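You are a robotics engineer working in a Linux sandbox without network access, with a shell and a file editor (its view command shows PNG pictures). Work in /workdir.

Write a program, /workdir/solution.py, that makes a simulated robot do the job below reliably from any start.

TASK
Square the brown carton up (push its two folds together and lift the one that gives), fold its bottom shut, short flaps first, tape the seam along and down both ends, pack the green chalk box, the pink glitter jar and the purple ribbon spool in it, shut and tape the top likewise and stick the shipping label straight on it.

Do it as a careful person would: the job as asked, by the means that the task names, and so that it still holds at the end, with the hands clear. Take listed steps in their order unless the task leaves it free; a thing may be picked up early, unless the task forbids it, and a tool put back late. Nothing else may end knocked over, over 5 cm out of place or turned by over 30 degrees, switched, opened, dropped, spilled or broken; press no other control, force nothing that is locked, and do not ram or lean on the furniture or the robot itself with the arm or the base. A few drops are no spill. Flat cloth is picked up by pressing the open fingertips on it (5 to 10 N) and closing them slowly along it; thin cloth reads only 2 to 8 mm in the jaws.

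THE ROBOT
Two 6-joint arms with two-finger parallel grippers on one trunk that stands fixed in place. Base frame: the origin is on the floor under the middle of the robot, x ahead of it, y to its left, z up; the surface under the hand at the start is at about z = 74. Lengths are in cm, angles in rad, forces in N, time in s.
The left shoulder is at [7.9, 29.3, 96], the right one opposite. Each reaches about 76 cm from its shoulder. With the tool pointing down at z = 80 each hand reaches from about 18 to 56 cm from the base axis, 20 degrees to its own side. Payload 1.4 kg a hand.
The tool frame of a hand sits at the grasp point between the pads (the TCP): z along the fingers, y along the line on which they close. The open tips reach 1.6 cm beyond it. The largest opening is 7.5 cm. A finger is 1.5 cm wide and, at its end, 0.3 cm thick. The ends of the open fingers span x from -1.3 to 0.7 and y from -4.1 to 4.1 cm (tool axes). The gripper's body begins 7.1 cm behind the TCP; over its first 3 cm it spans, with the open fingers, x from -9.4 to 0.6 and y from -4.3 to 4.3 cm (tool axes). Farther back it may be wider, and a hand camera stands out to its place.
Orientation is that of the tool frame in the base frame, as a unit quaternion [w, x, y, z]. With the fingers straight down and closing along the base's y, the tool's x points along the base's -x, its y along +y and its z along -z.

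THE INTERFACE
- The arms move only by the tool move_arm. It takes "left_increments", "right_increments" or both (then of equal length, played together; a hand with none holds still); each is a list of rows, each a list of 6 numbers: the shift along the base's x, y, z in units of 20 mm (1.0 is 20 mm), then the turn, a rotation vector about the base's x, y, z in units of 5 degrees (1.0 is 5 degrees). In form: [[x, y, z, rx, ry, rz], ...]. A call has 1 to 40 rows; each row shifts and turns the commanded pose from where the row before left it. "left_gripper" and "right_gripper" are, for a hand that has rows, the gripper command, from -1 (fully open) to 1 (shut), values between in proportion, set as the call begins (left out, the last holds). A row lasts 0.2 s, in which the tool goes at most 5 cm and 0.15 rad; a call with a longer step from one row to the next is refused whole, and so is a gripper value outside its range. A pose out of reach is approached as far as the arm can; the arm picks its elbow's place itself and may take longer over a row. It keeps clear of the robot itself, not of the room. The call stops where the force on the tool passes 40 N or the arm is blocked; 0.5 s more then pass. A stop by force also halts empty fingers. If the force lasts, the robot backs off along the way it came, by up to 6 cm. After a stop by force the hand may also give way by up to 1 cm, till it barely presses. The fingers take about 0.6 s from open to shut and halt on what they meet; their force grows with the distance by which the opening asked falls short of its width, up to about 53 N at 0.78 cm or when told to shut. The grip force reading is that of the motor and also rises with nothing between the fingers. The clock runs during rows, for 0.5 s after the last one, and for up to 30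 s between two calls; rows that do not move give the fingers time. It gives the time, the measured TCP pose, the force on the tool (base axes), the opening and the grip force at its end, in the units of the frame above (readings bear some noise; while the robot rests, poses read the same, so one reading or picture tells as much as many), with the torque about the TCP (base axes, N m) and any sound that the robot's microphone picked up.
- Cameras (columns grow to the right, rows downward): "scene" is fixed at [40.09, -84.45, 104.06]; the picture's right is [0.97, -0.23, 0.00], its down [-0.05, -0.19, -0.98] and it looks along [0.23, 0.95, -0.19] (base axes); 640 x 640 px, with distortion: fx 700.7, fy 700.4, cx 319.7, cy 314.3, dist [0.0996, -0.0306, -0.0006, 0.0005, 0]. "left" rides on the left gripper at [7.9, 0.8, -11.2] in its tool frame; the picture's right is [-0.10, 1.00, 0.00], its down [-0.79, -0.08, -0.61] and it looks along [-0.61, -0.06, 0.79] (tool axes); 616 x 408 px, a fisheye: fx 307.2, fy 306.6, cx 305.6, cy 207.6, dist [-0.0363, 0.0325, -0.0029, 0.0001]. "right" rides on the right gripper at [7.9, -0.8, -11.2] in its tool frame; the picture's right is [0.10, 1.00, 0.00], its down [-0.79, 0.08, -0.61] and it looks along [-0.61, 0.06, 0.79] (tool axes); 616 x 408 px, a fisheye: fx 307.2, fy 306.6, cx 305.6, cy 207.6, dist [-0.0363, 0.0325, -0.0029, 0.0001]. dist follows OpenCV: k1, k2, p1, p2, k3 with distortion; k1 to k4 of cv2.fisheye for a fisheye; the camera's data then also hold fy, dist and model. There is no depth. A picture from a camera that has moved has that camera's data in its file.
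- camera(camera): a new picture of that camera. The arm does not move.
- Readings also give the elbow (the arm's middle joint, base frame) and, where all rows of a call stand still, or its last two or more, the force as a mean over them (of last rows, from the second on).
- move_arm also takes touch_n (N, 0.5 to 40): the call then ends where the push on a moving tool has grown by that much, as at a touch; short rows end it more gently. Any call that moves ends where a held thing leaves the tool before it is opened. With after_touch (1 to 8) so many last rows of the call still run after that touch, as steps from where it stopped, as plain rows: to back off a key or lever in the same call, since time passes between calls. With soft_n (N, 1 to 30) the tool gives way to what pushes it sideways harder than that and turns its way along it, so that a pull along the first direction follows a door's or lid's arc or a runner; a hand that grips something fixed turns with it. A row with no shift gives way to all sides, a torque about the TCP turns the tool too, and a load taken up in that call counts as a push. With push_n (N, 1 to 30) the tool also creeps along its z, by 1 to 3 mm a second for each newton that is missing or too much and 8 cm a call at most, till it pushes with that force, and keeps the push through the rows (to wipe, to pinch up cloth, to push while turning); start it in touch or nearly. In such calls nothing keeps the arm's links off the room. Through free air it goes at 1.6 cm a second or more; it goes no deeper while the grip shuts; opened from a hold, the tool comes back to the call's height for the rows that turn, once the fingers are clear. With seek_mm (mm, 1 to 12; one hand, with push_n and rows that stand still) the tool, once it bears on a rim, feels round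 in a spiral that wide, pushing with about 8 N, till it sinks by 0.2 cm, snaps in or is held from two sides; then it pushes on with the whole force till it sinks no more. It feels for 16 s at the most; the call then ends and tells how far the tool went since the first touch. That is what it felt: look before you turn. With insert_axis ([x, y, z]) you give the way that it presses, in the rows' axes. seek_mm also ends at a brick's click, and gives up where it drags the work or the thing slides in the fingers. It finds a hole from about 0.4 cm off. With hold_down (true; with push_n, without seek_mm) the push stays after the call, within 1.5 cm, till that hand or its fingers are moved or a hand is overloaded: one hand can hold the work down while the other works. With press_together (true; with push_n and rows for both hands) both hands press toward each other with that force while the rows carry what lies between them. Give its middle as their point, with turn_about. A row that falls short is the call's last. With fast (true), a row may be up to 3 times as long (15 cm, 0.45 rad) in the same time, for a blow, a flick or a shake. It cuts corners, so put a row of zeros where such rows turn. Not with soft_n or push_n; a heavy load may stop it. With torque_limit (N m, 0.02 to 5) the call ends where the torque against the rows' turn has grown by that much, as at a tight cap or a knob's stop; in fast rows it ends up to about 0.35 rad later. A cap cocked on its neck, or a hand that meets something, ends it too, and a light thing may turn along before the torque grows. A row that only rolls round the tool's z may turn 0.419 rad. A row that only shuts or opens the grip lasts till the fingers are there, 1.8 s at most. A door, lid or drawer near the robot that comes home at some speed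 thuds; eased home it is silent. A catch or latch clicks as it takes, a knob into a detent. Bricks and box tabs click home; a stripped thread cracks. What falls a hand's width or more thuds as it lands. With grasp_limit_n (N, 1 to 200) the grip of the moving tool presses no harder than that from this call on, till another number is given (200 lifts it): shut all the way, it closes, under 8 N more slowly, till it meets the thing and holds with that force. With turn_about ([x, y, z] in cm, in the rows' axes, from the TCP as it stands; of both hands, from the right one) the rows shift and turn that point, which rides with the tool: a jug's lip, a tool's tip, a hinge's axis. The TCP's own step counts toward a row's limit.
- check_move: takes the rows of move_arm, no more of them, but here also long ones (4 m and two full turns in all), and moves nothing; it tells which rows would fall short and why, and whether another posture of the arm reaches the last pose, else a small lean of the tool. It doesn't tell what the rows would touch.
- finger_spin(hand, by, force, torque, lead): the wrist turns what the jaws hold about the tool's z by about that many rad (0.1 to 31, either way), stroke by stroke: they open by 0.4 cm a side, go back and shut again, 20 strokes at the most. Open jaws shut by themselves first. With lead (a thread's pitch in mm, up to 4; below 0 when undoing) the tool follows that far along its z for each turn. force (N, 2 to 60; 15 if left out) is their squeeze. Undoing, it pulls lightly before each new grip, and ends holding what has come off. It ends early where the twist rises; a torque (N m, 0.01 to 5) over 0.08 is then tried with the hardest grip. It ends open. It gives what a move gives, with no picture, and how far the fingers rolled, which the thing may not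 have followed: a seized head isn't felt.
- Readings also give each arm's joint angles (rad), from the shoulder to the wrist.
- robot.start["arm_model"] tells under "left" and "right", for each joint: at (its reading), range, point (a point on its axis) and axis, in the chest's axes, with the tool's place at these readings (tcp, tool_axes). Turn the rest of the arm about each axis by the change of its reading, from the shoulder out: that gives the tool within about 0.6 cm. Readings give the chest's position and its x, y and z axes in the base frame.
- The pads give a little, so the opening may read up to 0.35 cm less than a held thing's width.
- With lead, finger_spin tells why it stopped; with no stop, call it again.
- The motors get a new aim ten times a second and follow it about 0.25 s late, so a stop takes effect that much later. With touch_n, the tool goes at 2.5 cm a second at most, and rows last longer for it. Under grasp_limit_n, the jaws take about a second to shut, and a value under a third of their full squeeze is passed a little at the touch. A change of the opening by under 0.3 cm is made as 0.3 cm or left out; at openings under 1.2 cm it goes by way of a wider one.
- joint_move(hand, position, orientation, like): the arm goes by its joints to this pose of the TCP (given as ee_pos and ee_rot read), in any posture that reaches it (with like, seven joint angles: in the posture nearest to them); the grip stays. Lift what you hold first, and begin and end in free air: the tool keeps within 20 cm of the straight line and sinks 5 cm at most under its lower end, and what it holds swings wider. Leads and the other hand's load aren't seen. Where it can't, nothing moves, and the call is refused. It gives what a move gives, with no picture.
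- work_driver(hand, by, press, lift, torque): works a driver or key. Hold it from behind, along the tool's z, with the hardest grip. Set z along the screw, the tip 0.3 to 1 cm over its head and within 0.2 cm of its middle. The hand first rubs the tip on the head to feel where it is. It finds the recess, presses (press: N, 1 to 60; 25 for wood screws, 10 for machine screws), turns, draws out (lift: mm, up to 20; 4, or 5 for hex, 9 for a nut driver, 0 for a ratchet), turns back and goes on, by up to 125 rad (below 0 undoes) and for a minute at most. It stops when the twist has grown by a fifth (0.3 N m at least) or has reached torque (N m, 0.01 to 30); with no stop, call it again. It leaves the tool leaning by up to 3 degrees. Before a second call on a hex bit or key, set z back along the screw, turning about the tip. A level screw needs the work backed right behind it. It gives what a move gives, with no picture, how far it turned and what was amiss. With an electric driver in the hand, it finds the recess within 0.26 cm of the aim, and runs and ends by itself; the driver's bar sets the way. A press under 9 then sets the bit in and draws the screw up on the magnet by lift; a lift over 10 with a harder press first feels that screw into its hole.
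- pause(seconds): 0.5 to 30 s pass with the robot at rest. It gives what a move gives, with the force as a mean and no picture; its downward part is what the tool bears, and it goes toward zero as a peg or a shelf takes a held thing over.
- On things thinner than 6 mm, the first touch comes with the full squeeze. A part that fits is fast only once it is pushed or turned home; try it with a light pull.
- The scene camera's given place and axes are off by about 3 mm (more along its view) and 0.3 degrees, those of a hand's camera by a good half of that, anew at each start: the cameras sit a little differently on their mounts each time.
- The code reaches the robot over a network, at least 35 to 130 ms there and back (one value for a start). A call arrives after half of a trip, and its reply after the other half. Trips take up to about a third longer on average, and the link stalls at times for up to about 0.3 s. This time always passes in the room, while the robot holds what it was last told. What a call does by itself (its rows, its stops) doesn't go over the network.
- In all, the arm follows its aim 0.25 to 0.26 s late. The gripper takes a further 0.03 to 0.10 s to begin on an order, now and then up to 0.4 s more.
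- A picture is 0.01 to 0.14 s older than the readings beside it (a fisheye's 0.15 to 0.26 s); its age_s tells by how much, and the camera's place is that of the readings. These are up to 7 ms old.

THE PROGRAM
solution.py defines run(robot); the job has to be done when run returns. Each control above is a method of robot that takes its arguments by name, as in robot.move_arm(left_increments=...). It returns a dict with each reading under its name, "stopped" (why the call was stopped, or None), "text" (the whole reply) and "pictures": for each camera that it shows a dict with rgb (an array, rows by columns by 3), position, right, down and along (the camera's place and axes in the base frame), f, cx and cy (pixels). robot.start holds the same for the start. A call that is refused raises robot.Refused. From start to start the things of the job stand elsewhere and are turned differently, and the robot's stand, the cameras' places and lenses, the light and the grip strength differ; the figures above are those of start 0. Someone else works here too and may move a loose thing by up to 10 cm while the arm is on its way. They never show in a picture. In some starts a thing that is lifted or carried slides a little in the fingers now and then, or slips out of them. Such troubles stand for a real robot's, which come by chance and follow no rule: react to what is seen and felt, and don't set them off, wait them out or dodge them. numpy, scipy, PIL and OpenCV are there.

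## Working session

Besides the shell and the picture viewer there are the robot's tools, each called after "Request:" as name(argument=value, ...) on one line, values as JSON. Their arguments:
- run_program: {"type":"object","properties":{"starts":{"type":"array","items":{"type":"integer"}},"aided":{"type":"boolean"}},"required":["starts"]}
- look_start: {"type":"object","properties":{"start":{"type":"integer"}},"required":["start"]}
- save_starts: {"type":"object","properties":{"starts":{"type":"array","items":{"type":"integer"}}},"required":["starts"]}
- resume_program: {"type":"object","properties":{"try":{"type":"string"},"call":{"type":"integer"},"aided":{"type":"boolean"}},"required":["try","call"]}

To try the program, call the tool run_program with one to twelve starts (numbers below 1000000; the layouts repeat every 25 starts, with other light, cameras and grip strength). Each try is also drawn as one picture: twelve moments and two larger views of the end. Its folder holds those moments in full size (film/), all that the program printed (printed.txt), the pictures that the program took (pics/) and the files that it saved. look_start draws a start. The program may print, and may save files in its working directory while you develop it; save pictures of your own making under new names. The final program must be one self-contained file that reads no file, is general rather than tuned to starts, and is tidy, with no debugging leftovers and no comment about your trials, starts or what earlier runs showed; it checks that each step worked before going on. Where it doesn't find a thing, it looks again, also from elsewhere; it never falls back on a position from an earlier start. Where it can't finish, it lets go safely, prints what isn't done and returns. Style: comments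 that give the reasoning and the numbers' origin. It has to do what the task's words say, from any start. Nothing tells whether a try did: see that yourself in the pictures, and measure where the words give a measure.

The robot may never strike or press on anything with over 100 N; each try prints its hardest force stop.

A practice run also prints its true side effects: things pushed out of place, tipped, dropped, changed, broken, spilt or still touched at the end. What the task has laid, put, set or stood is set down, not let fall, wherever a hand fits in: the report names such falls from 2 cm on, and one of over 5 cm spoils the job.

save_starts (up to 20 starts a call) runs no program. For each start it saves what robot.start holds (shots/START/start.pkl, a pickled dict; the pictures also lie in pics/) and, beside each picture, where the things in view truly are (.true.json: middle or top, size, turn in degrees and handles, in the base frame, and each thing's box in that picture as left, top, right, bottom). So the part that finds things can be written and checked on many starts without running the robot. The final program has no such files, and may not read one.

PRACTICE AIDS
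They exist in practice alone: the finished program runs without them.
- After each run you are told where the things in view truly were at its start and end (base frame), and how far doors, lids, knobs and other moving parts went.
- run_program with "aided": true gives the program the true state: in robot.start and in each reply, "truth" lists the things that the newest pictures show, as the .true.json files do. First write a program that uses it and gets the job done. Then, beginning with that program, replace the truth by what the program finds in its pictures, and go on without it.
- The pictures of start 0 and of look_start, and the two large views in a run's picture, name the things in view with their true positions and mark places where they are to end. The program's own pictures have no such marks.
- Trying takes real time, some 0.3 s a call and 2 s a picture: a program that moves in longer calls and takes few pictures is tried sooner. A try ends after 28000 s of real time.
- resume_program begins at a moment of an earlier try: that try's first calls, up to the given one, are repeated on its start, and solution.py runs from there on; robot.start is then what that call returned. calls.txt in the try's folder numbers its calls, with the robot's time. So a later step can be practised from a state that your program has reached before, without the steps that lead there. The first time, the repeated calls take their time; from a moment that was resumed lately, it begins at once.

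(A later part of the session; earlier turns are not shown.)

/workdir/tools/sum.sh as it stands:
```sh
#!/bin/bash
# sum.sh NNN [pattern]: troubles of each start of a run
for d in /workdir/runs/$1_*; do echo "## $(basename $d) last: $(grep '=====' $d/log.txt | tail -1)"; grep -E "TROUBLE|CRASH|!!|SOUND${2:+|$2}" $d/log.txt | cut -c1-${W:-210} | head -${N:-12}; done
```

```bash
cd /workdir; cat src/28_look.py src/70_pack.py
```

```text
# ---------------------------------------------------------------- looking for things

PARK = {side: Pose((27, 52 * g, 99), rot(Y, -20) @ DOWN) for side, g in SIDES.items()}
GAZE = unit((-0.34, 0, 0.94))  # a line of sight (tool axes) that passes clear over the fingers


def vantages(rig, side, target, distances, tilts, through=()):
    """Joint angles, line of sight and tool pose of the ways in which a hand's camera can look at
    target from those distances and angles to the vertical, unhindered but by the blocks in through."""
    blocks = [block for name, block in rig.room.items() if name not in through]
    clear, found = clearances(rig, side), []
    for distance, tilt, bearing in product(distances, tilts, range(0, 360, 30)):
        ray = rot(Z, bearing) @ vec(sind(tilt), 0, -cosd(tilt))
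        sight = np.array([(*target - back * ray, 1.0) for back in np.arange(3, distance, 1.5)])
        if all(to_block(sight, *block) > 0 for block in blocks):
            for roll in range(0, 360, 30):
                pose = tip_at(target - distance * ray, rot(ray, roll) @ axes(ray, x=X) @ axes(GAZE, x=X).T, CAMERA)
                q, margin = inverse(side, pose)
                if margin > 0.17 and clear(q).min() > 2:
                    found.append((q, ray, pose))
    return found


def look_from(rig, side, pose):
    travel(rig, side, pose, rest=2)
    return rig.look(side)


def outlooks(rig, side, target, distances=(24, 32, 42), tilts=(10, 30, 50), through=()):
    """Pictures of target, one after the other, each from the handiest place not yet tried."""
    options = vantages(rig, side, target, distances, tilts, through)
    while options:
        _, ray, pose = min(options, key=lambda option: np.abs(option[0] - rig.arms[side].read).sum())
        options = [option for option in options if option[1] @ ray < cosd(25)]
        yield look_from(rig, side, pose)


def block_at(name, pose):
    return pose @ BLOCKS[name][0], BLOCKS[name][1]


def plain(name, pose):
    """Round things have no heading."""
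    return pose if name in SHAPES else Pose(pose.p)


def parts_of(name):
    return (name, "label") if name == "feeder" else (name,)


def put(rig, name, pose):
    rig.things[name] = pose = plain(name, pose)
    rig.room.update({part: block_at(part, pose) for part in parts_of(name)})


def recognise(rig, views, name, area=EVERYWHERE):
    """Notes a thing's place if the views show it. A true fit agrees in 60 to 80 % of the pixels
    or of the rim (print and glare take the rest), a chance one in under 35 %."""
    pose, quality = search(views, name, area, [block for other, block in rig.room.items() if other != name])
    note("  sees", name, pose and numbers_of(pose), quality, len(views))  # DEV
    if quality > 0.4:
        if name in ("flat carton", "chalk box") and name in rig.things and pose.R[:, 0] @ rig.things[name].R[:, 0] < 0:
            pose = pose @ Pose(R=rot(Z, 180))  # their outlines look the same from both ends
        put(rig, name, pose)
    return quality > 0.4


def find(rig, name, side):
    """Looks for a thing round its last place, then all over the table."""
    if name in rig.things:
        middle, views = rig.things[name](CLUES[name][1] if name in CLUES else 2 * Z), []
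        for view in islice(outlooks(rig, side, middle, through=parts_of(name)), 4):
            views.append(view)
            if len(views) > 1 and recognise(rig, views, name, (middle[:2] - 16, middle[:2] + 16)):
                return rig.things[name]
    views = []
    for side, g in SIDES.items():
        park(rig, OTHER[side])
        for x, y in product((40, 60), (5, 30, 55)):
            views += islice(outlooks(rig, side, vec(x, g * y - 15, TABLE + 3), through=["unseen"]), 1)
    if not recognise(rig, views, name):
        raise Trouble(f"the {name} is not to be found")
    return rig.things[name]


def park(rig, side):
    if not alike(rig.aim(side), PARK[side], 3, 10):
        travel(rig, side, PARK[side])


def in_place(rig, side, name):
    """Whether the hand's camera shows a thing about where it is on record; the record is then made exact."""
    before, view = rig.things[name], rig.look(side)
    if name in SHAPES:
        now, quality = refine([view], name, [before])
    else:
        now, quality = search([view], name, (before.p[:2] - 5, before.p[:2] + 5))
    note("  hover", rig.robot.n, name, now and numbers_of(before.inv() @ now), quality); showerr(rig, name, now)  # DEV
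    if quality > 0.35 and alike(now, before, 1.5, 8):
        put(rig, name, now)
        return True
    return False


def close_in(rig, side, name, choose, gap, hover=6.0):
    """Takes the open fingers down round a thing, in the grip (in its frame) that choose(its pose)
    gives, and returns that grip. Someone may move it meanwhile, so the hand looks from above and once
    more when it is down; it does without that only if a search has just found the thing unmoved."""
    def tool(up):
        return eased(rig, side, rig.things[name] @ grip + up * Z)

    unmoved = False
    for _ in range(6):
        grip = choose(rig.things[name])
        travel(rig, side, tool(hover), gap=gap, rest=2)
        if in_place(rig, side, name) or unmoved:
            rig.go(side, tool(2.5))
            rig.settle(side)
            rig.go(side, tool(0), speed=0.6, rest=2)
            if rig.lag(side)[2] < 0.7 and (in_place(rig, side, name) or unmoved):
                rig.go(side, tool(0), speed=0.5)
                return grip
            rise(rig, side, hover, speed=1.2)
        before = rig.things[name]
        unmoved = alike(find(rig, name, side), before, 0.7, 4)
    raise Trouble(f"the {name} does not stay in its place")


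# ---------------------------------------------------------------- the things to pack
# Frame of each: origin under its middle, x along its length.

PACKING_LEANS, MOVING_LEANS = (-10, -20), (-20, -30, -10, 5, 20, 35, 48)


def packed(x, y, z, bearing, sideways, endways):
    return Pose((x, y, z), exp(np.radians([sideways, endways, 0])) @ rot(Z, bearing) @ DOWN)


# Where the tool lets each go, in the carton's frame. The hand with its camera is longer than the
# carton, so it leans away from the camera, which then clears the flaps.
# They stand in a row with the tall jar in the middle, where the short flaps do not reach down.
PACKED = {"chalk box": packed(-7.2, 0, 5.3, 0, -4, 11), "glitter jar": packed(2.0, -1.0, 5.7, 180, -7, -11),
          "ribbon spool": packed(7.2, 0.8, 5.7, 185, 4, -6)}


def item_grip(name, bearing, lean):
    """Tool pose, in a thing's frame, whose fingertips reach 1.5 cm down its sides. The chalk box
    is taken near one end, so that the rest of it lies under the palm."""
    along = 2.0 * cosd(bearing) * (name == "chalk box")
    return Pose((along, 0, ITEMS[name][2] - 1.5), aslant(bearing, lean)) @ Pose((0.3, 0, -1.6 + abs(lean) / 90))


def grip_ease(rig, side, name, tool):
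    if rig.margin(side, tool) < 0.02:
        return -1.0
    return min(1.5, ease(rig, side, [tool, eased(rig, side, tool + 6 * Z)], ignore=(name, "table", "other arm")))


def handiest(rig, side, name, pose, leans):
    """The ease of the best grip on a thing at pose, and that grip; of equals, the earlier lean."""
    best = (-9, None)
    for lean in leans:
        grips = [item_grip(name, bearing, lean) for bearing in range(0, 360, 180 if name == "chalk box" else 15)]
        option = max(((grip_ease(rig, side, name, pose @ grip), grip) for grip in grips), key=lambda option: option[0])
        if option[0] > best[0] + 0.1:
            best = option
        if best[0] > 1.0:
            break
    return best


def holding(rig, side, name):
    return -0.7 < rig.gap(side) - ITEMS[name][1] < 0.4


def take_item(rig, side, name, leans):
    def choose(pose):
        score, grip = handiest(rig, side, name, pose, leans)
        if score < 0:
            raise Trouble(f"the {name} is out of reach")
        return grip

    park(rig, OTHER[side])
    grip = close_in(rig, side, name, choose, 7.5)
    rig.grip(side, 0, grasp_limit_n=20)  # thirty times their weight, and short of denting them
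    st(rig, name, side); showitem(rig, name, side)  # DEV
    if not holding(rig, side, name):
        raise Trouble(f"missed the {name}")
    del rig.room[name]
    arm = rig.arms[side]
    arm.holds = name, grip
    arm.held = placed(grip.inv(), np.array([(x * (ITEMS[name][0] - 4.6), 0, 1.5, 3.0) for x in (-0.5, 0.5)]))
    rise(rig, side, 6)
    return grip


def let_go(rig, side, height):
    arm = rig.arms[side]
    name = arm.holds[0]
    if not holding(rig, side, name):
        raise Trouble(f"lost the {name}")
    rig.grip(side, ITEMS[name][1] + 0.9, grasp_limit_n=200)
    arm.holds, arm.held = None, np.zeros((0, 4))
    rise(rig, side, height, speed=1.2)


def set_down(rig, side, place):
    name, grip = rig.arms[side].holds
    travel(rig, side, eased(rig, side, place @ grip + 5 * Z))
    rig.go(side, place @ grip + 2 * Z)
    rig.settle(side)
    rig.go(side, place @ grip + -0.2 * Z, speed=0.5)
    let_go(rig, side, 6)
    put(rig, name, place)


def packing_way(rig, name, place):
    """Straight down, but a centimetre farther from the end wall till the thing is inside."""
    inward = -np.sign(PACKED[name].p[0]) * (name != "glitter jar") * X
    return [eased(rig, "left", place @ (PACKED[name] + (h * Z + (h > 3) * inward))) for h in (18, 14, 11, 8, 5, 2.5, 0)]


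def pack_item(rig, name, carton):
    take_item(rig, "left", name, PACKING_LEANS)
    way = packing_way(rig, name, carton.place)
    travel(rig, "left", way[0])
    confirm(rig, carton)
    rig.go("left", way[1])
    rig.settle("left")
    rig.go("left", *way[2:], speed=0.8)
    st(rig, 'in', 'left'); showbox(rig); showitem(rig, name)  # DEV
    let_go(rig, "left", 16)
    showitem(rig, name)  # DEV
    del rig.things[name]
```

```bash
cd /workdir; cat src/10_arm.py
```

```text
# ---------------------------------------------------------------- the arms
# Link lengths and joint ranges are those of robot.start["arm_model"], reduced to
# the six joints that move: turret, shoulder, elbow, wrist pitch, wrist swing, roll.

UPPER, FORE, FORE_BEND = 26.4, np.hypot(24.5, 6.0), np.arctan2(6.0, 24.5)
WRIST, HAND, HAND_SIDE = 7.4, 16.63, 4.4
LOW = vec(-2.583, -1.536, 0.035, -1.536, 0.035, -2.059)
HIGH = vec(3.019, 2.059, 3.054, 1.536, 3.107, 2.059)
AHEAD = np.array([[0, 0, 1.0], [0, 1, 0], [-1, 0, 0]])  # the tool with a straight wrist
# The servos act as springs (N m/rad: force reading against lag) with dry friction
# (N m: lag at rest times stiffness). Both are fed forward.
STIFFNESS = vec(80, 80, 80, 10, 10, 10)
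FRICTION = vec(0.33, 1.05, 0.8, 0.105, 0.095, 0.07)
# Beyond the encoders the links bend (rad per N m) and have a little play (rad).
BENDING = np.radians([0.1, 0.11, 0.06, 0.45, 0.45, 0.45])
PLAY = np.radians([0.16, 0.04, 0.04, 0.03, 0.07, 0.0])
CAMERA = vec(7.9, 0, -11.2)  # about where a hand's camera sits in the tool frame


def inverse(side, pose):
    """Joint angles for a tool pose, and how far (rad) they are from any limit (< 0: no reach)."""
    g, R = SIDES[side], pose.R
    w = pose.p - HAND * R[:, 2] - HAND_SIDE * R[:, 0] - (6, 30 * g, 96)
    turret = np.arctan2(w[1], w[0])
    c, s = np.cos(turret), np.sin(turret)
    M = np.array([[c, s, 0], [-s, c, 0], [0, 0, 1]]) @ R @ AHEAD.T
    swing, roll = np.arcsin(np.clip(M[1, 0], -1, 1)), np.arctan2(-M[1, 2], M[1, 1])
    pitch = (np.arctan2(-M[2, 0], M[0, 0]) + np.pi / 2) % (2 * np.pi) - np.pi / 2
    r, h = np.hypot(w[0], w[1]) - 2 - WRIST * np.cos(pitch), w[2] + WRIST * np.sin(pitch)
    span = np.hypot(r, h)
    bend = np.arccos(np.clip((span ** 2 - UPPER ** 2 - FORE ** 2) / (2 * UPPER * FORE), -1, 1))
    shoulder = np.arctan2(r, h) - np.arctan2(FORE * np.sin(bend), UPPER + FORE * np.cos(bend))
    elbow = bend + FORE_BEND
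    q = vec(-g * turret, shoulder, elbow, pitch + np.pi / 2 - shoulder - elbow,
            np.pi / 2 + g * swing, -g * roll)
    return q, min((q - LOW).min(), (HIGH - q).min(), (UPPER + FORE - span) / 10)


def chain(side, q):
    """The tool pose, and a point on each joint's axis and its direction."""
    g = SIDES[side]
    out, across = vec(np.cos(q[0]), -g * np.sin(q[0]), 0), vec(g * np.sin(q[0]), np.cos(q[0]), 0)
    base = vec(6, 30 * g, 96)
    shoulder = base + 2 * out
    elbow = shoulder + UPPER * (np.sin(q[1]) * out + np.cos(q[1]) * Z)
    lean = q[1] + q[2] - FORE_BEND
    wrist = elbow + FORE * (np.sin(lean) * out + np.cos(lean) * Z)
    lean = q[1] + q[2] + q[3]
    ahead = np.sin(lean) * out + np.cos(lean) * Z
    up = np.cross(ahead, across)
    hub = wrist + WRIST * ahead
    z = np.sin(q[4]) * ahead - g * np.cos(q[4]) * across
    y0 = np.cross(up, z)
    x, y = -np.cos(q[5]) * up - g * np.sin(q[5]) * y0, np.cos(q[5]) * y0 - g * np.sin(q[5]) * up
    pose = Pose(hub + HAND * z + HAND_SIDE * x, np.column_stack([x, y, z]))
    return (pose, np.array([base, shoulder, elbow, wrist, hub, hub]),
            np.array([-g * Z, across, across, across, g * up, -g * z]))


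def forward(side, q):
    return chain(side, q)[0]


def torques(side, q, force, point):
    """Joint torques (N m) of a force (N, base axes) at a point of the tool (tool frame)."""
    pose, points, directions = chain(side, q)
    return (np.cross(pose(point) - points, force) * directions).sum(1) / 100


def own_weight(side, q):
    """Joint torques of the arm's own weight; rough masses, as they only scale BENDING."""
    pose, points, directions = chain(side, q)
    places = [points[1:3].mean(0), points[2:4].mean(0), points[3:5].mean(0), points[4],
              points[4] + 7 * pose.R[:, 2]]
    total = np.zeros(6)
    for carried_by, mass, place in zip((2, 3, 4, 4, 6), (1.4, 1.0, 0.45, 0.35, 0.75), places):
        moment = (np.cross(place - points, -9.81 * mass * Z) * directions).sum(1) / 100
        total[:carried_by] += moment[:carried_by]
    return total


class Arm:
    """One arm: what it is told, where it is meant to be, and how its readings err."""

    def __init__(self, side):
        self.side = side
        self.error = np.zeros(15)  # joint zeros (rad), hand mount (cm, rad), arm's foot (cm)
        self.told, self.sure = None, True  # the robot's commanded pose, and whether it is known for certain
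        self.aim = None  # where the tool is truly meant to be
        self.read = None  # joint readings at the last reply
        self.way = np.zeros(6)  # way in which each joint last went, -1 to 1
        self.trim = np.zeros(6)  # what settling has added to the joint commands
        self.weight, self.weight_at = 0.0, np.zeros(3)  # N, and its place in the tool frame
        self.holds = None  # the name of what the hand carries, and the grip on it
        self.held = np.zeros((0, 4))  # balls (tool frame) round that
        self.push, self.push_at = np.zeros(3), TIP  # force that the tool is to exert

    def load(self, q, push):
        return (torques(self.side, q, -self.weight * Z, self.weight_at)
                - torques(self.side, q, push, self.push_at))

    def flex(self, q, push):
        return BENDING * (own_weight(self.side, q) + self.load(q, push)) - PLAY * self.way

    def true_pose(self, q, flex, error=None):
        e = self.error if error is None else error
        return forward(self.side, q + e[:6] + flex) @ Pose(e[6:9], exp(e[9:12])) + e[12:]

    def where(self):
        return self.true_pose(self.read, self.flex(self.read, self.push))

    def joints(self, pose, push=None):
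        """The readings at which the tool is truly at pose, and their margin to the limits."""
        e = self.error
        q, margin = inverse(self.side, (pose + -e[12:]) @ Pose(e[6:9], exp(e[9:12])).inv())
        reach = margin if q[2] < FORE_BEND + 0.6 else 1.0
        q = q - e[:6] - self.flex(q, self.push if push is None else push)
        return q, min(reach, (q - LOW).min(), (HIGH - q).min())

    def command(self, q, push):
        """Joint commands that hold the readings q against friction and load."""
        return q + self.trim + (FRICTION * self.way - self.load(q, push)) / STIFFNESS


class Rig:
    """Moves both arms in true coordinates."""

    def __init__(self, robot):
        self.robot = robot
        self.arms = {side: Arm(side) for side in SIDES}
        self.things = {}  # name -> where each thing was last seen or put
        self.homes = {}  # name -> where a tool was first taken from
        self.room = {}  # name -> the block that it takes up
        self.greys = {}  # camera -> the table's colour in its last picture
        self.scene_error = Pose()  # where the fixed camera is, from where it is said to be
        self.sounds = ""  # all that the microphone has picked up
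        self.take(robot.start)
        for side, arm in self.arms.items():
            arm.told, arm.aim = self.reading(side), arm.where()

    def reading(self, side):
        w, x, y, z = self.reply[side + "_ee_rot"]
        return Pose(self.reply[side + "_ee_pos"], Rotation.from_quat([x, y, z, w]).as_matrix())

    def take(self, reply):
        self.reply = reply
        self.sounds += " ".join(str(text) for name, text in reply.items() if "hear" in name)
        for side, arm in self.arms.items():
            arm.read = inverse(side, self.reading(side))[0]

    def where(self, side):
        return self.arms[side].where()

    def aim(self, side):
        return self.arms[side].aim

    def gap(self, side):
        return self.reply[side + "_finger_gap"]

    def margin(self, side, pose):
        return self.arms[side].joints(pose)[1]

    def play(self, paths, gaps=None, pushes=None, rest=0, **options):
        """Runs paths (side -> a pose for each row). gaps: jaw openings, cm. pushes: forces that
        the tools are to exert by the last row."""
        count = max(len(path) for path in paths.values())
        told = {}
        for side, path in paths.items():
            arm = self.arms[side]
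            first, last = arm.push, np.asarray((pushes or {}).get(side, arm.push), float)
            before, told[side] = arm.joints(arm.aim)[0], []
            for k in range(count + rest):
                push = first + (last - first) * min(1, (k + 1) / count)
                q, margin = arm.joints(path[min(k, len(path) - 1)], push)
                arm.sure &= margin > 0
                arm.way = np.clip(arm.way + (q - before) / 0.002, -1, 1)
                before = q
                told[side].append(forward(side, np.clip(arm.command(q, push), LOW + 0.015, HIGH - 0.015)))
            arm.aim, arm.push = path[-1], last
        self.send(told, gaps, **options)

    def send(self, told, gaps=None, **options):
        rows = {side: [] for side in told}
        for poses in zip(*told.values()):
            steps = {}
            for side, pose in zip(told, poses):
                arm = self.arms[side]
                steps[side] = np.r_[pose.p - arm.told.p, log(pose.R @ arm.told.R.T)]
                arm.told = pose
            # A row may go 5 cm and 0.15 rad at most; longer ones are split.
            parts = max(int(max(np.linalg.norm(s[:3]) / 4.9, np.linalg.norm(s[3:]) / 0.148)) + 1
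                        for s in steps.values())
            for side, step in steps.items():
                rows[side] += [(np.r_[step[:3] / 2, np.degrees(step[3:]) / 5] / parts).tolist()] * parts
        for first in range(0, len(rows[side]), 40):
            call = dict(options)
            for side in told:
                call[side + "_increments"] = rows[side][first:first + 40]
                if gaps and gaps.get(side) is not None:
                    call[side + "_gripper"] = float(np.clip(1 - 2 * gaps[side] / 7.5, -1, 1))
            self.take(self.robot.move_arm(**call))
            why = self.reply["stopped"] or " ".join(
                str(text) for name, text in self.reply.items() if "out of reach" in name)
            if why:
                # The robot has moved its commanded pose back to the tool; after a stop, in both arms.
                for side in SIDES if self.reply["stopped"] else told:
                    arm = self.arms[side]
                    arm.told, arm.trim, arm.way = self.reading(side), np.zeros(6), np.zeros(6)
                    arm.aim, arm.sure = arm.where(), False
                raise Halted(why)

    def line(self, side, *poses, speed=2.0, spin=0.1, start=None):
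        """Straight path through poses, at speed cm and spin rad a row."""
        path, a = [], start or self.aim(side)
        for b in poses:
            n = int(np.ceil(max(np.linalg.norm(b.p - a.p) / speed, np.linalg.norm(log(b.R @ a.R.T)) / spin, 1)))
            path += [a.toward(b, k / n) for k in range(1, n + 1)]
            a = b
        return path

    def swing(self, side, pose, speed=3.5, spin=0.13, start=None):
        """Path on which the joints turn evenly: it never leaves their ranges."""
        a, b = inverse(side, start or self.aim(side))[0], inverse(side, pose)[0]
        fine = [forward(side, a + (b - a) * t) for t in np.linspace(0, 1, 9)]
        n = 8 * max(max(np.linalg.norm(v.p - u.p) / speed, np.linalg.norm(log(v.R @ u.R.T)) / spin)
                    for u, v in zip(fine, fine[1:]))
        n = max(1, int(np.ceil(n)))
        return [forward(side, a + (b - a) * k / n) for k in range(1, n)] + [pose]

    def go(self, side, *poses, speed=2.0, spin=0.1, gap=None, push=None, **options):
        self.play({side: self.line(side, *poses, speed=speed, spin=spin)}, {side: gap},
                         None if push is None else {side: push}, **options)

    def shift(self, side, by, **options):
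        self.go(side, self.aim(side) + np.asarray(by, float), **options)

    def grip(self, side, gap, **options):
        self.play({side: [self.aim(side)]}, {side: gap}, rest=2, **options)

    def lag(self, side, point=TIP):
        """How far a point of the tool is from where it is meant to be."""
        return self.where(side)(point) - self.aim(side)(point)

    def catch_up(self, side):
        """After a stop or at the end of its reach the robot changes its commanded pose and does not say
        to what. In free air that shows as a lag beyond what friction explains, and the record is made good."""
        arm = self.arms[side]
        meant, got = forward(side, arm.joints(arm.aim)[0]), self.reading(side)
        if not (alike(meant, got, 1.5, 5) if arm.sure else alike(meant, got, 0.5, 2.5)):
            note("  catch up", self.robot.n, side, arm.sure, got.p - meant.p, np.degrees(log(got.R @ meant.R.T)))  # DEV
            arm.told = Pose(arm.told.p + got.p - meant.p, got.R @ meant.R.T @ arm.told.R)
            self.play({side: [arm.aim] * 3})
        arm.sure = True

    def settle(self, *sides, within=0.12, point=TIP, tries=3):
        """In free air: trims the joint commands till the tools are where they are meant to be."""
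        for _ in range(tries):
            told = {}
            for side in sides:
                if np.linalg.norm(self.lag(side, point)) > within:
                    arm = self.arms[side]
                    q = arm.joints(arm.aim)[0]
                    miss = q - arm.read
                    way = np.where(np.abs(miss) > 0.0015, np.sign(miss), arm.way)
                    # A joint that must go on is told to go farther; one that must turn back
                    # has its friction fed the other way, and keeps half of what it overshot.
                    arm.trim += np.where(np.abs(miss) > 0.0015, np.where(way * arm.way > 0, 1.0, 0.3), 0) * miss
                    arm.way = way
                    told[side] = [forward(side, np.clip(arm.command(q, arm.push), LOW + 0.015, HIGH - 0.015))] * 2
            if not told:
                break
            self.send(told)

    def look(self, name):
        """A picture, with a hand camera's place made good by the arm's calibration."""
        picture = self.robot.camera(camera=name)["pictures"][name]
        view = View(picture, self.arms.get(name), self.reading(name) if name in SIDES else None)
        if name not in SIDES:
            view.pose = view.pose @ self.scene_error
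        for side, arm in self.arms.items():
            hand = placed(self.where(side), hand_balls(self.gap(side)))
            links, count = arm_balls(side, arm.read, np.zeros((0, 4))), len(FINGER_BALLS)
            view.hide([hand[:count], hand[count:2 * count], hand[2 * count:2 * count + 9], placed(self.where(side), arm.held)])
            if side != name:
                view.hide([hand[2 * count:], links[:4], links[3:10], links[9:]])
        view.balance(self.greys.get(name))
        self.greys[name] = view.grey
        return view
```

```bash
cd /workdir; for s in 114 115 118; do echo "### $s"; grep -n -B8 -A3 "missed the" runs/093_start$s/log.txt | cut -c1-230 | head -60; done
```

```text
### 114
291-  confirm [-0.   0.2  0.5] 0.98 0.98
292-  #564 SEE 35.7 -4.3 50.8 S sh 2 (0 5 0 0) q 0.94 | err 0.3 0.0 -0.0 -1 wall 89.4 B 90,90,90,90 T 0,0,0,0
293-  hover 567 chalk box [0.1 0.1 1. ] 0.71
294-      err 0.1 0.5 yaw 0.4
295-  hover 573 chalk box [ 0.2 -0.   0.5] 0.82
296-      err -0.1 0.5 yaw 0.9
297-#575 chalk box l tip 33.5 14.8 74.8 lag 0.1 0.1 0.0 (0 0 1) F (4 -1 -3) g 6.0
298-    chalk box in box 14.5 15.4 1.2 tilt 0 in hand -2.0 -0.4 0.5
299:TROUBLE missed the chalk box ['pack_item:take_item(rig, "left", name, PACKING_LEA', 'take_item:raise Trouble(f"missed the {name}")']
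300-  #585 SEE 35.7 -4.1 50.3 S sh 2 (0 0 0 0) q 0.95 | err 0.2 -0.0 -0.0 -1 wall 89.4 B 90,90,90,90 T 0,0,0,0
301-  hover 588 chalk box [-0.2  0.1 -0.2] 0.72
302-      err 0.1 0.5 yaw 0.8
--
323-    glitter jar in box 2.5 -1.2 2.4 tilt 8 in hand -3.6 -2.5 19.1
324-  #636 SEE 35.7 -4.1 50.4 S sh 2 (0 0 0 0) q 0.92 | err 0.1 -0.0 -0.0 -1 wall 89.4 B 90,90,90,90 T 0,0,0,0
325-  hover 639 ribbon spool [ 0.2 -0.3  0. ] 0.64
326-      err -0.5 -0.4 
327-  hover 645 ribbon spool [ 0.2 -0.1  0. ] 0.62
328-      err -0.6 -0.3 
329-#647 ribbon spool l tip 40.6 31.9 75.6 lag 0.2 0.1 0.3 (0 0 0) F (-3 1 1) g 6.0
330-    ribbon spool in box 30.6 19.8 1.4 tilt 0 in hand 0.1 0.1 1.8
331:TROUBLE missed the ribbon spool ['pack_item:take_item(rig, "left", name, PACKING_LEA', 'take_item:raise Trouble(f"missed the {name}")']
332-  #656 SEE 35.6 -4.3 50.1 S sh 1 (0 0 0 0) q 0.94 | err 0.3 0.0 -0.0 -1 wall 89.4 B 90,90,90,90 T 0,0,0,0
333-  hover 659 ribbon spool [ 0.2 -0.1  0. ] 0.65
334-      err -0.6 -0.5 
335-  hover 664 ribbon spool [ 0.2 -0.1  0. ] 0.56
336-      err -0.6 -0.3 
337-#666 ribbon spool l tip 40.9 31.6 75.2 lag 0.2 -0.1 0.0 (0 0 0) F (0 1 1) g 6.05
338-    ribbon spool in box 30.8 19.5 1.4 tilt 0 in hand 0.4 0.1 1.5
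339:TROUBLE missed the ribbon spool ['pack_item:take_item(rig, "left", name, PACKING_LEA', 'take_item:raise Trouble(f"missed the {name}")']
340-  #676 SEE 35.7 -4.1 49.8 S sh 2 (0 0 0 0) q 0.94 | err 0.1 -0.0 -0.0 -1 wall 89.4 B 90,90,90,90 T 0,0,0,0
341-  hover 679 ribbon spool [0.2 0.  0. ] 0.65
342-      err -0.6 -0.5 
343-  hover 684 ribbon spool [ 0.4 -0.1  0. ] 0.54
344-      err -0.5 -0.1 
345-#686 ribbon spool l tip 41.2 31.5 75.4 lag -0.1 -0.1 0.1 (0 0 0) F (-4 1 1) g 5.8
346-    ribbon spool in box 31.0 19.1 1.4 tilt 0 in hand 0.3 0.3 1.6
347:TROUBLE missed the ribbon spool ['pack_item:take_item(rig, "left", name, PACKING_LEA', 'take_item:raise Trouble(f"missed the {name}")']
### 115
22-    ribbon spool in box 23.9 0.9 -17.4 tilt 0 in hand -0.0 -0.5 1.5
23-  moves ribbon spool left [42.6  6.   0. ] [32. 30.  0.] 3
24-  hover 57 chalk box [-0.4 -0.2 -0.2] 0.82
25-      err -0.0 0.4 yaw -1.5
26-  hover 62 chalk box [-0.2 -0.1 -0.3] 0.88
27-      err -0.2 0.5 yaw -1.8
28-#64 chalk box l tip 35.4 -3.3 74.9 lag 0.3 0.1 0.2 (0 0 0) F (-3 8 2) g 5.64
29-    chalk box in box 10.0 0.6 -19.1 tilt 0 in hand -2.1 -0.6 0.6
30:TROUBLE missed the chalk box ['clear_item:grip = take_item(rig, side, name, MOVING', 'take_item:raise Trouble(f"missed the {name}")']
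31-  place to fold and tape [ 46.5 -13.  137. ] 1.12
32-  place to fold and tape [ 47.  -20.5 134. ] 0.18
33-  place to pack [36. -4. 30.] 1.0
--
214-    chalk box in box -5.0 0.0 1.9 tilt 0 in hand -5.4 1.9 19.0
215-  #407 SEE 35.6 -4.0 30.3 S sh -1 (0 0 0 0) q 0.92 | err -0.2 0.0 -0.1 0 wall 88.8 B -,90,90,90 T 0,0,1,-1
216-  hover 410 glitter jar [ 0.2 -0.2  0. ] 0.53
217-      err -0.0 -0.5 
218-  hover 415 glitter jar [ 0.  -0.2  0. ] 0.48
219-      err 0.1 -0.6 
220-#417 glitter jar l tip 34.1 10.5 75.7 lag -0.0 0.0 -0.3 (0 0 0) F (2 0 0) g 6.02
221-    glitter jar in box 6.3 13.8 1.8 tilt 0 in hand -0.4 0.6 1.5
222:TROUBLE missed the glitter jar ['pack_item:take_item(rig, "left", name, PACKING_LEA', 'take_item:raise Trouble(f"missed the {name}")']
223-  #429 SEE 35.5 -4.0 30.1 S sh 0 (0 0 0 0) q 0.92 | err -0.2 0.0 -0.1 1 wall 88.8 B 90,90,-,90 T 0,0,1,-1
224-  hover 432 glitter jar [ 0.  -0.1  0. ] 0.53
225-      err 0.1 -0.6 
226-  hover 437 glitter jar [0.2 0.  0. ] 0.42
227-      err 0.0 -0.7 
228-#439 glitter jar l tip 34.4 10.3 76.1 lag 0.1 -0.0 0.2 (0 0 0) F (-5 0 1) g 5.85
229-    glitter jar in box 6.3 13.7 1.8 tilt 0 in hand -0.4 0.8 1.8
230:TROUBLE missed the glitter jar ['pack_item:take_item(rig, "left", name, PACKING_LEA', 'take_item:raise Trouble(f"missed the {name}")']
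231-  #449 SEE 35.5 -4.0 30.2 S sh -1 (0 0 0 0) q 0.93 | err -0.2 0.0 -0.0 0 wall 88.8 B 90,90,90,90 T 0,0,1,-1
232-  hover 452 glitter jar [ 0.  -0.2  0. ] 0.52
233-      err 0.1 -0.4 
--
241-    glitter jar in box 1.7 -1.5 2.4 tilt 3 in hand -4.5 -2.2 18.5
242-  #475 SEE 35.5 -4.0 30.3 S sh -1 (0 0 0 0) q 0.90 | err -0.2 0.1 -0.0 0 wall 88.8 B 90,90,90,90 T 0,0,1,-1
243-  hover 478 ribbon spool [0.  0.4 0. ] 0.64
244-      err 0.1 0.7 
245-  hover 484 ribbon spool [ 0.  -0.1  0. ] 0.59
246-      err 0.1 0.8 
247-#486 ribbon spool l tip 32.0 30.7 75.1 lag -0.2 0.2 -0.2 (0 1 0) F (-1 1 1) g 5.98
248-    ribbon spool in box 14.2 31.9 1.4 tilt 0 in hand -0.4 -0.5 1.2
249:TROUBLE missed the ribbon spool ['pack_item:take_item(rig, "left", name, PACKING_LEA', 'take_item:raise Trouble(f"missed the {name}")']
250-  #496 SEE 35.5 -4.0 30.0 S sh -1 (0 0 0 0) q 0.92 | err -0.2 0.0 -0.1 1 wall 88.8 B -,90,90,90 T 0,0,1,-1
251-  hover 499 ribbon spool [-0.2  0.2  0. ] 0.62
252-      err 0.2 0.7 
253-  hover 505 ribbon spool [0. 0. 0.] 0.61
254-      err 0.3 0.7 
255-#507 ribbon spool l tip 32.1 30.6 75.1 lag 0.1 -0.1 -0.1 (0 0 -1) F (-2 2 1) g 6.05
256-    ribbon spool in box 14.1 32.0 1.4 tilt 0 in hand -0.5 -0.9 1.2
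257:TROUBLE missed the ribbon spool ['pack_item:take_item(rig, "left", name, PACKING_LEA', 'take_item:raise Trouble(f"missed the {name}")']
### 118
200-  confirm [-0.1  0.3  0.6] 0.97 0.97
201-  #401 SEE 38.1 -4.2 50.5 S sh -3 (0 0 0 0) q 0.92 | err 0.4 0.2 -0.1 -1 wall 87.2 B -,90,90,90 T 0,0,0,0
202-  hover 404 chalk box [-0.4 -0.2 -1.6] 0.67
203-      err 0.6 0.2 yaw 0.7
204-  hover 407 chalk box [ 0.2 -0.1 -0.2] 0.74
205-      err 0.5 0.1 yaw 0.4
206-#409 chalk box l tip 44.7 17.5 74.7 lag 0.1 -0.1 -0.2 (0 0 -1) F (-6 0 2) g 6.03
207-    chalk box in box 23.0 9.5 1.2 tilt 0 in hand -2.7 0.0 0.6
208:TROUBLE missed the chalk box ['pack_item:take_item(rig, "left", name, PACKING_LEA', 'take_item:raise Trouble(f"missed the {name}")']
209-  #419 SEE 38.0 -3.9 50.3 S sh -3 (0 0 0 0) q 0.93 | err 0.2 -0.1 -0.0 -1 wall 87.2 B 90,90,90,90 T 0,0,0,0
210-  hover 422 chalk box [-0.1 -0.1  0.4] 0.67
211-      err 0.6 0.3 yaw 0.8
--
232-    glitter jar in box 1.8 -1.2 2.4 tilt 6 in hand -3.8 -2.8 19.6
233-  #471 SEE 38.0 -4.0 49.8 S sh -3 (0 -5 0 0) q 0.90 | err 0.3 -0.0 -0.1 -1 wall 87.2 B 90,90,90,- T 0,0,0,0
234-  hover 474 ribbon spool [0.  0.4 0. ] 0.65
235-      err -0.4 -0.2 
236-  hover 479 ribbon spool [ 0.  -0.1  0. ] 0.58
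237-      err -0.4 -0.1 
238-#481 ribbon spool l tip 40.2 28.5 75.2 lag 0.0 -0.0 -0.0 (0 0 0) F (-2 1 1) g 5.98
239-    ribbon spool in box 25.9 19.6 1.4 tilt 0 in hand 0.2 0.1 1.4
240:TROUBLE missed the ribbon spool ['pack_item:take_item(rig, "left", name, PACKING_LEA', 'take_item:raise Trouble(f"missed the {name}")']
241-  #491 SEE 38.0 -3.8 50.4 S sh -3 (0 -5 0 0) q 0.93 | err 0.1 -0.1 -0.1 -1 wall 87.2 B -,90,-,90 T 0,0,0,0
242-  hover 494 ribbon spool [ 0.2 -0.1  0. ] 0.65
243-      err -0.4 -0.1 
244-  hover 500 ribbon spool [ 0.  -0.1  0. ] 0.61
245-      err -0.5 -0.1 
246-#502 ribbon spool l tip 40.4 28.3 75.2 lag 0.1 -0.0 0.0 (0 0 0) F (-2 2 0) g 5.96
247-    ribbon spool in box 26.0 19.4 1.4 tilt 0 in hand 0.2 -0.0 1.5
248:TROUBLE missed the ribbon spool ['pack_item:take_item(rig, "left", name, PACKING_LEA', 'take_item:raise Trouble(f"missed the {name}")']
249-  #512 SEE 38.0 -3.9 50.4 S sh -3 (0 -5 0 0) q 0.93 | err 0.2 -0.1 -0.1 -1 wall 87.2 B -,90,-,90 T 0,0,0,0
250-  hover 515 ribbon spool [0.3 0.  0. ] 0.65
251-      err -0.3 -0.1 
252-  hover 521 ribbon spool [ 0.  -0.2  0. ] 0.63
253-      err -0.5 0.1 
254-#523 ribbon spool l tip 41.0 28.0 75.5 lag 0.2 -0.2 0.3 (0 0 0) F (-4 2 2) g 5.98
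255-    ribbon spool in box 26.1 19.1 1.4 tilt 0 in hand 0.3 -0.3 1.8
256:TROUBLE missed the ribbon spool ['pack_item:take_item(rig, "left", name, PACKING_LEA', 'take_item:raise Trouble(f"missed the {name}")']
```

```bash
cd /workdir; sed -n 572,577p runs/093_start114/calls.txt | cut -c1-330; echo; grep -n "chalk box l tip" runs/093_start114/log.txt; grep -n "rig.grip\|\.grip(" src/*.py
```

```text
572 1080.6 s move_arm
573 1080.6 s camera
574 1081.4 s move_arm
575 1082.6 s move_arm
576 1083.5 s move_arm
577 1084.9 s move_arm

297:#575 chalk box l tip 33.5 14.8 74.8 lag 0.1 0.1 0.0 (0 0 1) F (4 -1 -3) g 6.0
305:#596 chalk box l tip 33.3 14.8 74.6 lag -0.1 0.2 -0.2 (0 0 0) F (0 0 1) g 5.2
src/15_room.py:166:                rig.grip(side, rig.gap(side) + 3, grasp_limit_n=200)
src/40_box.py:59:    rig.grip(side, 4)
src/40_box.py:84:    rig.grip("right", 0)
src/40_box.py:87:    rig.grip("right", 4.0)
src/50_flaps.py:83:    rig.grip("left", 0)
src/50_flaps.py:90:    rig.grip("left", 3.0)
src/60_tape.py:43:    rig.grip("right", 0, grasp_limit_n=200)
src/60_tape.py:60:    rig.grip("right", 6.0)
src/70_pack.py:59:    rig.grip(side, 0, grasp_limit_n=20)  # thirty times their weight, and short of denting them
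src/70_pack.py:76:    rig.grip(side, ITEMS[name][1] + 0.9, grasp_limit_n=200)
src/75_label.py:35:    rig.grip("left", 0)
src/75_label.py:70:    rig.grip("left", 1.5)
src/dev.py:119:def showgun(rig,grip):
```

```bash
cd /workdir; cat src/50_flaps.py; N=14 tools/sum.sh 093 | grep -v "missed the" | cut -c1-250
```

```text
# ---------------------------------------------------------------- flaps
# Tool poses are in the carton's lid frame.

OVERBEND = 138  # a crease that is held there for some seconds springs back to about level


def short_flap_tool(side, angle):
    """The tool on a short flap at that angle, 5.4 cm from its crease, and the way it pushes. The
    fingers straddle the flap and one pad pushes: on anything slipperier the tube slides askew."""
    inward = -SIDES[side] * X
    along, normal = inward * sind(angle) + Z * cosd(angle), inward * cosd(angle) - Z * sind(angle)
    point = -10.17 * inward - 0.4 * Z + 5.4 * along - 0.2 * normal
    if side == "right":
        return tip_at(point, aslant(95, np.interp(angle, (90, 150), (25, 22))), vec(0.2, -1.75, 1.6)), normal
    # The left hand has to lean toward its shoulder, so it rolls to keep its flank off the wall.
    R = aslant(0, np.interp(angle, (0, 45, 105, 150), (40, 36, 34, 25))) @ rot(Z, np.interp(angle, (45, 120), (90, 20)))
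    return tip_at(point, R, vec(0.2, -1.5, 1.6)), normal


def fold_short(rig, carton):
    """Both hands fold both short flaps at once, so that their pushes on the light carton cancel."""
    lid = carton.lid()

    def at(side, angle, out=0.0, up=0.0):
        return lid @ (short_flap_tool(side, angle)[0] + vec(SIDES[side] * out, 0, up))

    # The fingers come down wide open, 3 cm to either side of the flaps' edges.
    for side in SIDES:
        travel(rig, side, at(side, 0, 1.5, 4), gap=6.0)
    rig.settle(*SIDES, within=0.3)
    confirm(rig, carton)
    rig.play({side: rig.line(side, at(side, 0, 1.5), speed=0.8) for side in SIDES})
    st(rig, 'astride')  # DEV
    if max(rig.lag(side)[2] for side in SIDES) > 1.0:
        raise Trouble("a finger has landed on a flap")
    rig.play({side: rig.line(side, at(side, 0), speed=0.4) for side in SIDES}, {"left": 3.0, "right": 3.5})
    now, forces = 0, dict.fromkeys(SIDES, 3.0)
    for goal in (9, 25, 40, 55, 75, 105, OVERBEND):
        normals = {side: lid.R @ short_flap_tool(side, goal)[1] for side in SIDES}
        for _ in range(3):
            angles = np.linspace(now, goal, max(3, int((goal - now) / 5)) + 1)[1:]
            rig.play({side: [at(side, angle) for angle in angles] for side in SIDES},
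                     pushes={side: forces[side] * normals[side] for side in SIDES})
            # A hand that lags pushes harder: the arm yields 1 cm to 1.2 N across the fingers.
            now, behind = goal, {side: -rig.lag(side) @ normals[side] for side in SIDES}
            for side in SIDES:
                forces[side] = np.clip(forces[side] + np.clip(1.2 * behind[side], -1.5, 2), 1, 8.5)
            showbox(rig, f'{goal} behind {f1(behind.values())} F {f1(forces.values())}')  # DEV
            if max(behind.values()) < 1.1:
                break
        if max(behind.values()) > 1.6:
            break  # a flap has caught; the next look shows what is left to do
    else:
        carton.flaps[:2] = 90
        rig.robot.pause(seconds=8)
    back = np.linspace(now - 8, 85 if now == OVERBEND else -8, 7)
    rig.play({side: [at(side, angle) for angle in back] for side in SIDES}, pushes=dict.fromkeys(SIDES, NO_PUSH))
    rig.play({side: rig.line(side, rig.aim(side) + (3 * Z - 5 * rig.aim(side).R[:, 2])) for side in SIDES})


def long_flap_tool(g, angle, back=0.0):
    """The left hand pinching the left upper corner of a long flap (g = 1: the near one)."""
    along = -g * Y * sind(angle) + Z * cosd(angle)
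    fingers = -X * cosd(17) - along * sind(17)
    return Pose(vec(9.0, 7.15 * g, 0) + 5.4 * along - back * fingers, axes(fingers, x=-along))


def crease_long(rig, carton, g):
    """Rolls a long flap in; it springs back to 40 degrees. A pinch turns it by torque alone,
    where a push from the side would slide the light carton away."""
    k = 2 if g > 0 else 3
    lid, first = carton.lid() @ Pose((7.3 * g * sind(carton.shear), 0, 0)), np.clip(carton.flaps[k], -10, 20)

    def through(*angles):
        return {"left": [lid @ long_flap_tool(g, angle) for angle in np.linspace(*angles)]}

    park(rig, "right")
    travel(rig, "left", lid @ long_flap_tool(g, first, 5), gap=5.0)
    confirm(rig, carton)
    rig.go("left", lid @ long_flap_tool(g, first), speed=1.0)
    rig.grip("left", 0)
    st(rig, 'shut', 'left')  # DEV
    rig.play(through(first, first, 2), pushes={"left": -3.8 * Z})
    rig.play(through(first, 76, 20), rest=12)
    showbox(rig)  # DEV
    carton.flaps[k] = 40
    rig.play(through(72, 46, 7), pushes={"left": NO_PUSH})
    rig.grip("left", 3.0)
    rig.go("left", lid @ long_flap_tool(g, 46, 5), speed=1.2)


EDGE = vec(0.5, 0, 1.6)  # the fingertips' straight edge, which touches when the hand leans its way

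HOLD = 11.5  # N; the creases yield to about 10, and at 14 the robot takes the arm for blocked


def holding_tool(z, lean):
    return tip_at(vec(6.5, 0, z), aslant(0, lean + max(0, z - 2)), EDGE)


def hold_shut(rig, carton):
    """Presses both creased long flaps down with the left hand's fingers, one on each."""
    lid = carton.lid()
    # The steeper the hand, the less its soft wrist bends.
    lean = next((lean for lean in range(28, 36, 2) if all(rig.margin("left", lid @ holding_tool(z, lean)) > 0.1 for z in (2, 7.5))), 36)
    travel(rig, "left", lid @ holding_tool(7.5, lean), gap=7.5)
    confirm(rig, carton)
    rig.go("left", lid @ holding_tool(3.5, lean), speed=0.7)
    rig.go("left", lid @ holding_tool(2, lean), speed=0.4, gap=4.0, push=-4 * Z)
    # The fingers now stay as they are: closing, they would drag one flap over the other.
    rig.go("left", lid @ holding_tool(0.2, lean), speed=0.25, push=-HOLD * Z, rest=3)
    st(rig, f'down {lean}', 'left'); showbox(rig)  # DEV
    if (rig.where("left")(EDGE) - lid.p)[2] > 1.6:
        raise Trouble("the long flaps do not go down")
## 093_start112 last: ===== 12 END
  !! margin 555 right 0.01 [ 0.9  1.   0.6  1.5  1.6 -0.3]
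## 093_start114 last: ===== 7 pack it
  !! margin 210 right -0.16 [ 0.1  0.9  0.2  1.7  1.3 -0.6]
  !! margin 213 right -0.08 [ 0.1  0.8  0.5  1.6  1.3 -0.7]
  !! margin 217 right -0.13 [ 0.1  0.9  0.2  1.7  1.2 -0.7]
  !! margin 218 right -0.09 [ 0.2  1.   0.2  1.6  1.3 -0.7]
  !! margin 223 right -0.08 [ 0.2  1.   0.2  1.6  1.3 -0.7]
TROUBLE row 3 (row 3: joint 4 at its end (1 is at the shoulder); short by 0.5 cm and 0.035 rad) ['fold_short:rig.play({side: rig.line(side, at(side, ']
  !! margin 265 right -0.18 [ 0.1  0.9  0.2  1.7  1.3 -0.7]
  !! margin 268 right -0.07 [ 0.1  0.7  0.5  1.6  1.2 -0.7]
  !! margin 272 right -0.15 [ 0.   1.   0.2  1.7  1.2 -0.9]
  !! margin 273 right -0.11 [ 0.1  1.   0.2  1.6  1.2 -0.9]
  !! margin 278 right -0.21 [ 0.1  1.1  0.2  1.6  1.2 -0.9]
  !! margin 279 right -0.19 [ 0.1  1.1  0.2  1.6  1.2 -0.9]
  !! margin 280 right -0.09 [ 0.1  1.1  0.2  1.6  1.2 -0.9]
  !! margin 281 right -0.06 [ 0.1  1.1  0.2  1.6  1.2 -0.8]
## 093_start115 last: ===== 7 pack it
## 093_start117 last: ===== 12 END
## 093_start118 last: ===== 7 pack it
## 093_start119 last: 
## 093_start120 last: ===== 4 fold its bottom
  !! margin 227 right -0.04 [ 0.1  0.7  0.6  1.6  1.3 -0.7]
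  !! margin 230 right -0.01 [ 0.1  0.6  0.8  1.5  1.2 -0.7]
  !! margin 247 right -0.08 [ 0.1  0.7  0.6  1.6  1.3 -0.7]
  !! margin 250 right -0.05 [ 0.1  0.6  0.7  1.6  1.2 -0.7]
  !! margin 255 right -0.11 [ 0.   0.9  0.4  1.6  1.2 -0.9]
  !! margin 256 right -0.11 [ 0.1  0.9  0.4  1.6  1.2 -0.9]
TROUBLE row 1 (row 1: joint 4 at its end (1 is at the shoulder); short by 0.7 cm and 0.052 rad) ['fold_short:travel(rig, side, at(side, 0, 1.5, 4), g', 'travel:return rig.catch_up(side)', 'catch_up:self.play({s
  !! margin 257 right -0.01 [ 0.1  0.9  0.4  1.5  1.2 -0.9]
  !! margin 258 right -0.01 [ 0.1  0.9  0.4  1.5  1.2 -0.9]
  !! margin 281 right -0.08 [ 0.1  0.9  0.4  1.6  1.3 -0.7]
  !! margin 282 right -0.08 [ 0.1  0.9  0.4  1.6  1.3 -0.7]
  !! margin 287 right 0.0 [ 0.1  0.8  0.5  1.5  1.3 -0.7]
TROUBLE row 1 (row 1: joint 4 at its end (1 is at the shoulder); short by 0.7 cm and 0.035 rad) ['fold_short:rig.play({side: [at(side, angle) for ang']
  !! margin 318 right 0.01 [ 0.1  0.8  0.6  1.5  1.3 -0.7]
## 093_start121 last: ===== 4 fold its bottom
TROUBLE row 3 (row 3: the arm would meet the other arm; short by 0.8 cm and 0.017 rad) ['fold_short:rig.play({side: [at(side, angle) for ang']
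  !! margin 261 right -0.1 [ 0.2  0.9  0.3  1.6  1.3 -0.8]
  !! margin 262 right -0.08 [ 0.2  1.   0.2  1.6  1.3 -0.8]
  !! margin 267 right -0.06 [ 0.2  1.   0.2  1.6  1.3 -0.8]
TROUBLE a finger has landed on a flap ['fold_short:raise Trouble("a finger has landed on a ']
  !! margin 268 right 0.0 [ 0.2  0.9  0.3  1.5  1.3 -0.8]
  !! margin 271 right 0.0 [ 0.2  0.9  0.3  1.5  1.3 -0.8]
  !! margin 282 right -0.08 [ 0.2  0.7  0.3  1.6  1.3 -0.8]
  !! margin 283 right -0.08 [ 0.2  1.   0.2  1.6  1.3 -0.8]
  !! margin 288 right -0.06 [ 0.2  1.   0.2  1.6  1.3 -0.8]
TROUBLE a finger has landed on a flap ['fold_short:raise Trouble("a finger has landed on a ']
  !! margin 303 right -0.11 [ 0.2  0.9  0.2  1.6  1.3 -0.8]
  !! margin 304 right -0.08 [ 0.2  1.   0.2  1.6  1.3 -0.8]
## 093_start122 last: ===== 12 END
  !! margin 493 right -0.01 [ 0.9  1.1  0.5  1.5  1.6 -0.1]
TROUBLE the carton has been moved ['stick_label:confirm(rig, carton)', 'confirm:raise Trouble("the carton has been moved']
## 093_start123 last: ===== 7 pack it
## 093_start124 last: 
TROUBLE the ribbon spool is not to be found ['survey:take_stock(rig, views)', 'take_stock:find(rig, name, "left")', 'find:raise Trouble(f"the {name} is not to be ']
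TROUBLE the ribbon spool is not to be found ['survey:take_stock(rig, views)', 'take_stock:find(rig, name, "left")', 'find:raise Trouble(f"the {name} is not to be ']
TROUBLE the ribbon spool is not to be found ['survey:take_stock(rig, views)', 'take_stock:find(rig, name, "left")', 'find:raise Trouble(f"the {name} is not to be ']
TROUBLE the ribbon spool is not to be found ['survey:take_stock(rig, views)', 'take_stock:find(rig, name, "left")', 'find:raise Trouble(f"the {name} is not to be ']
```

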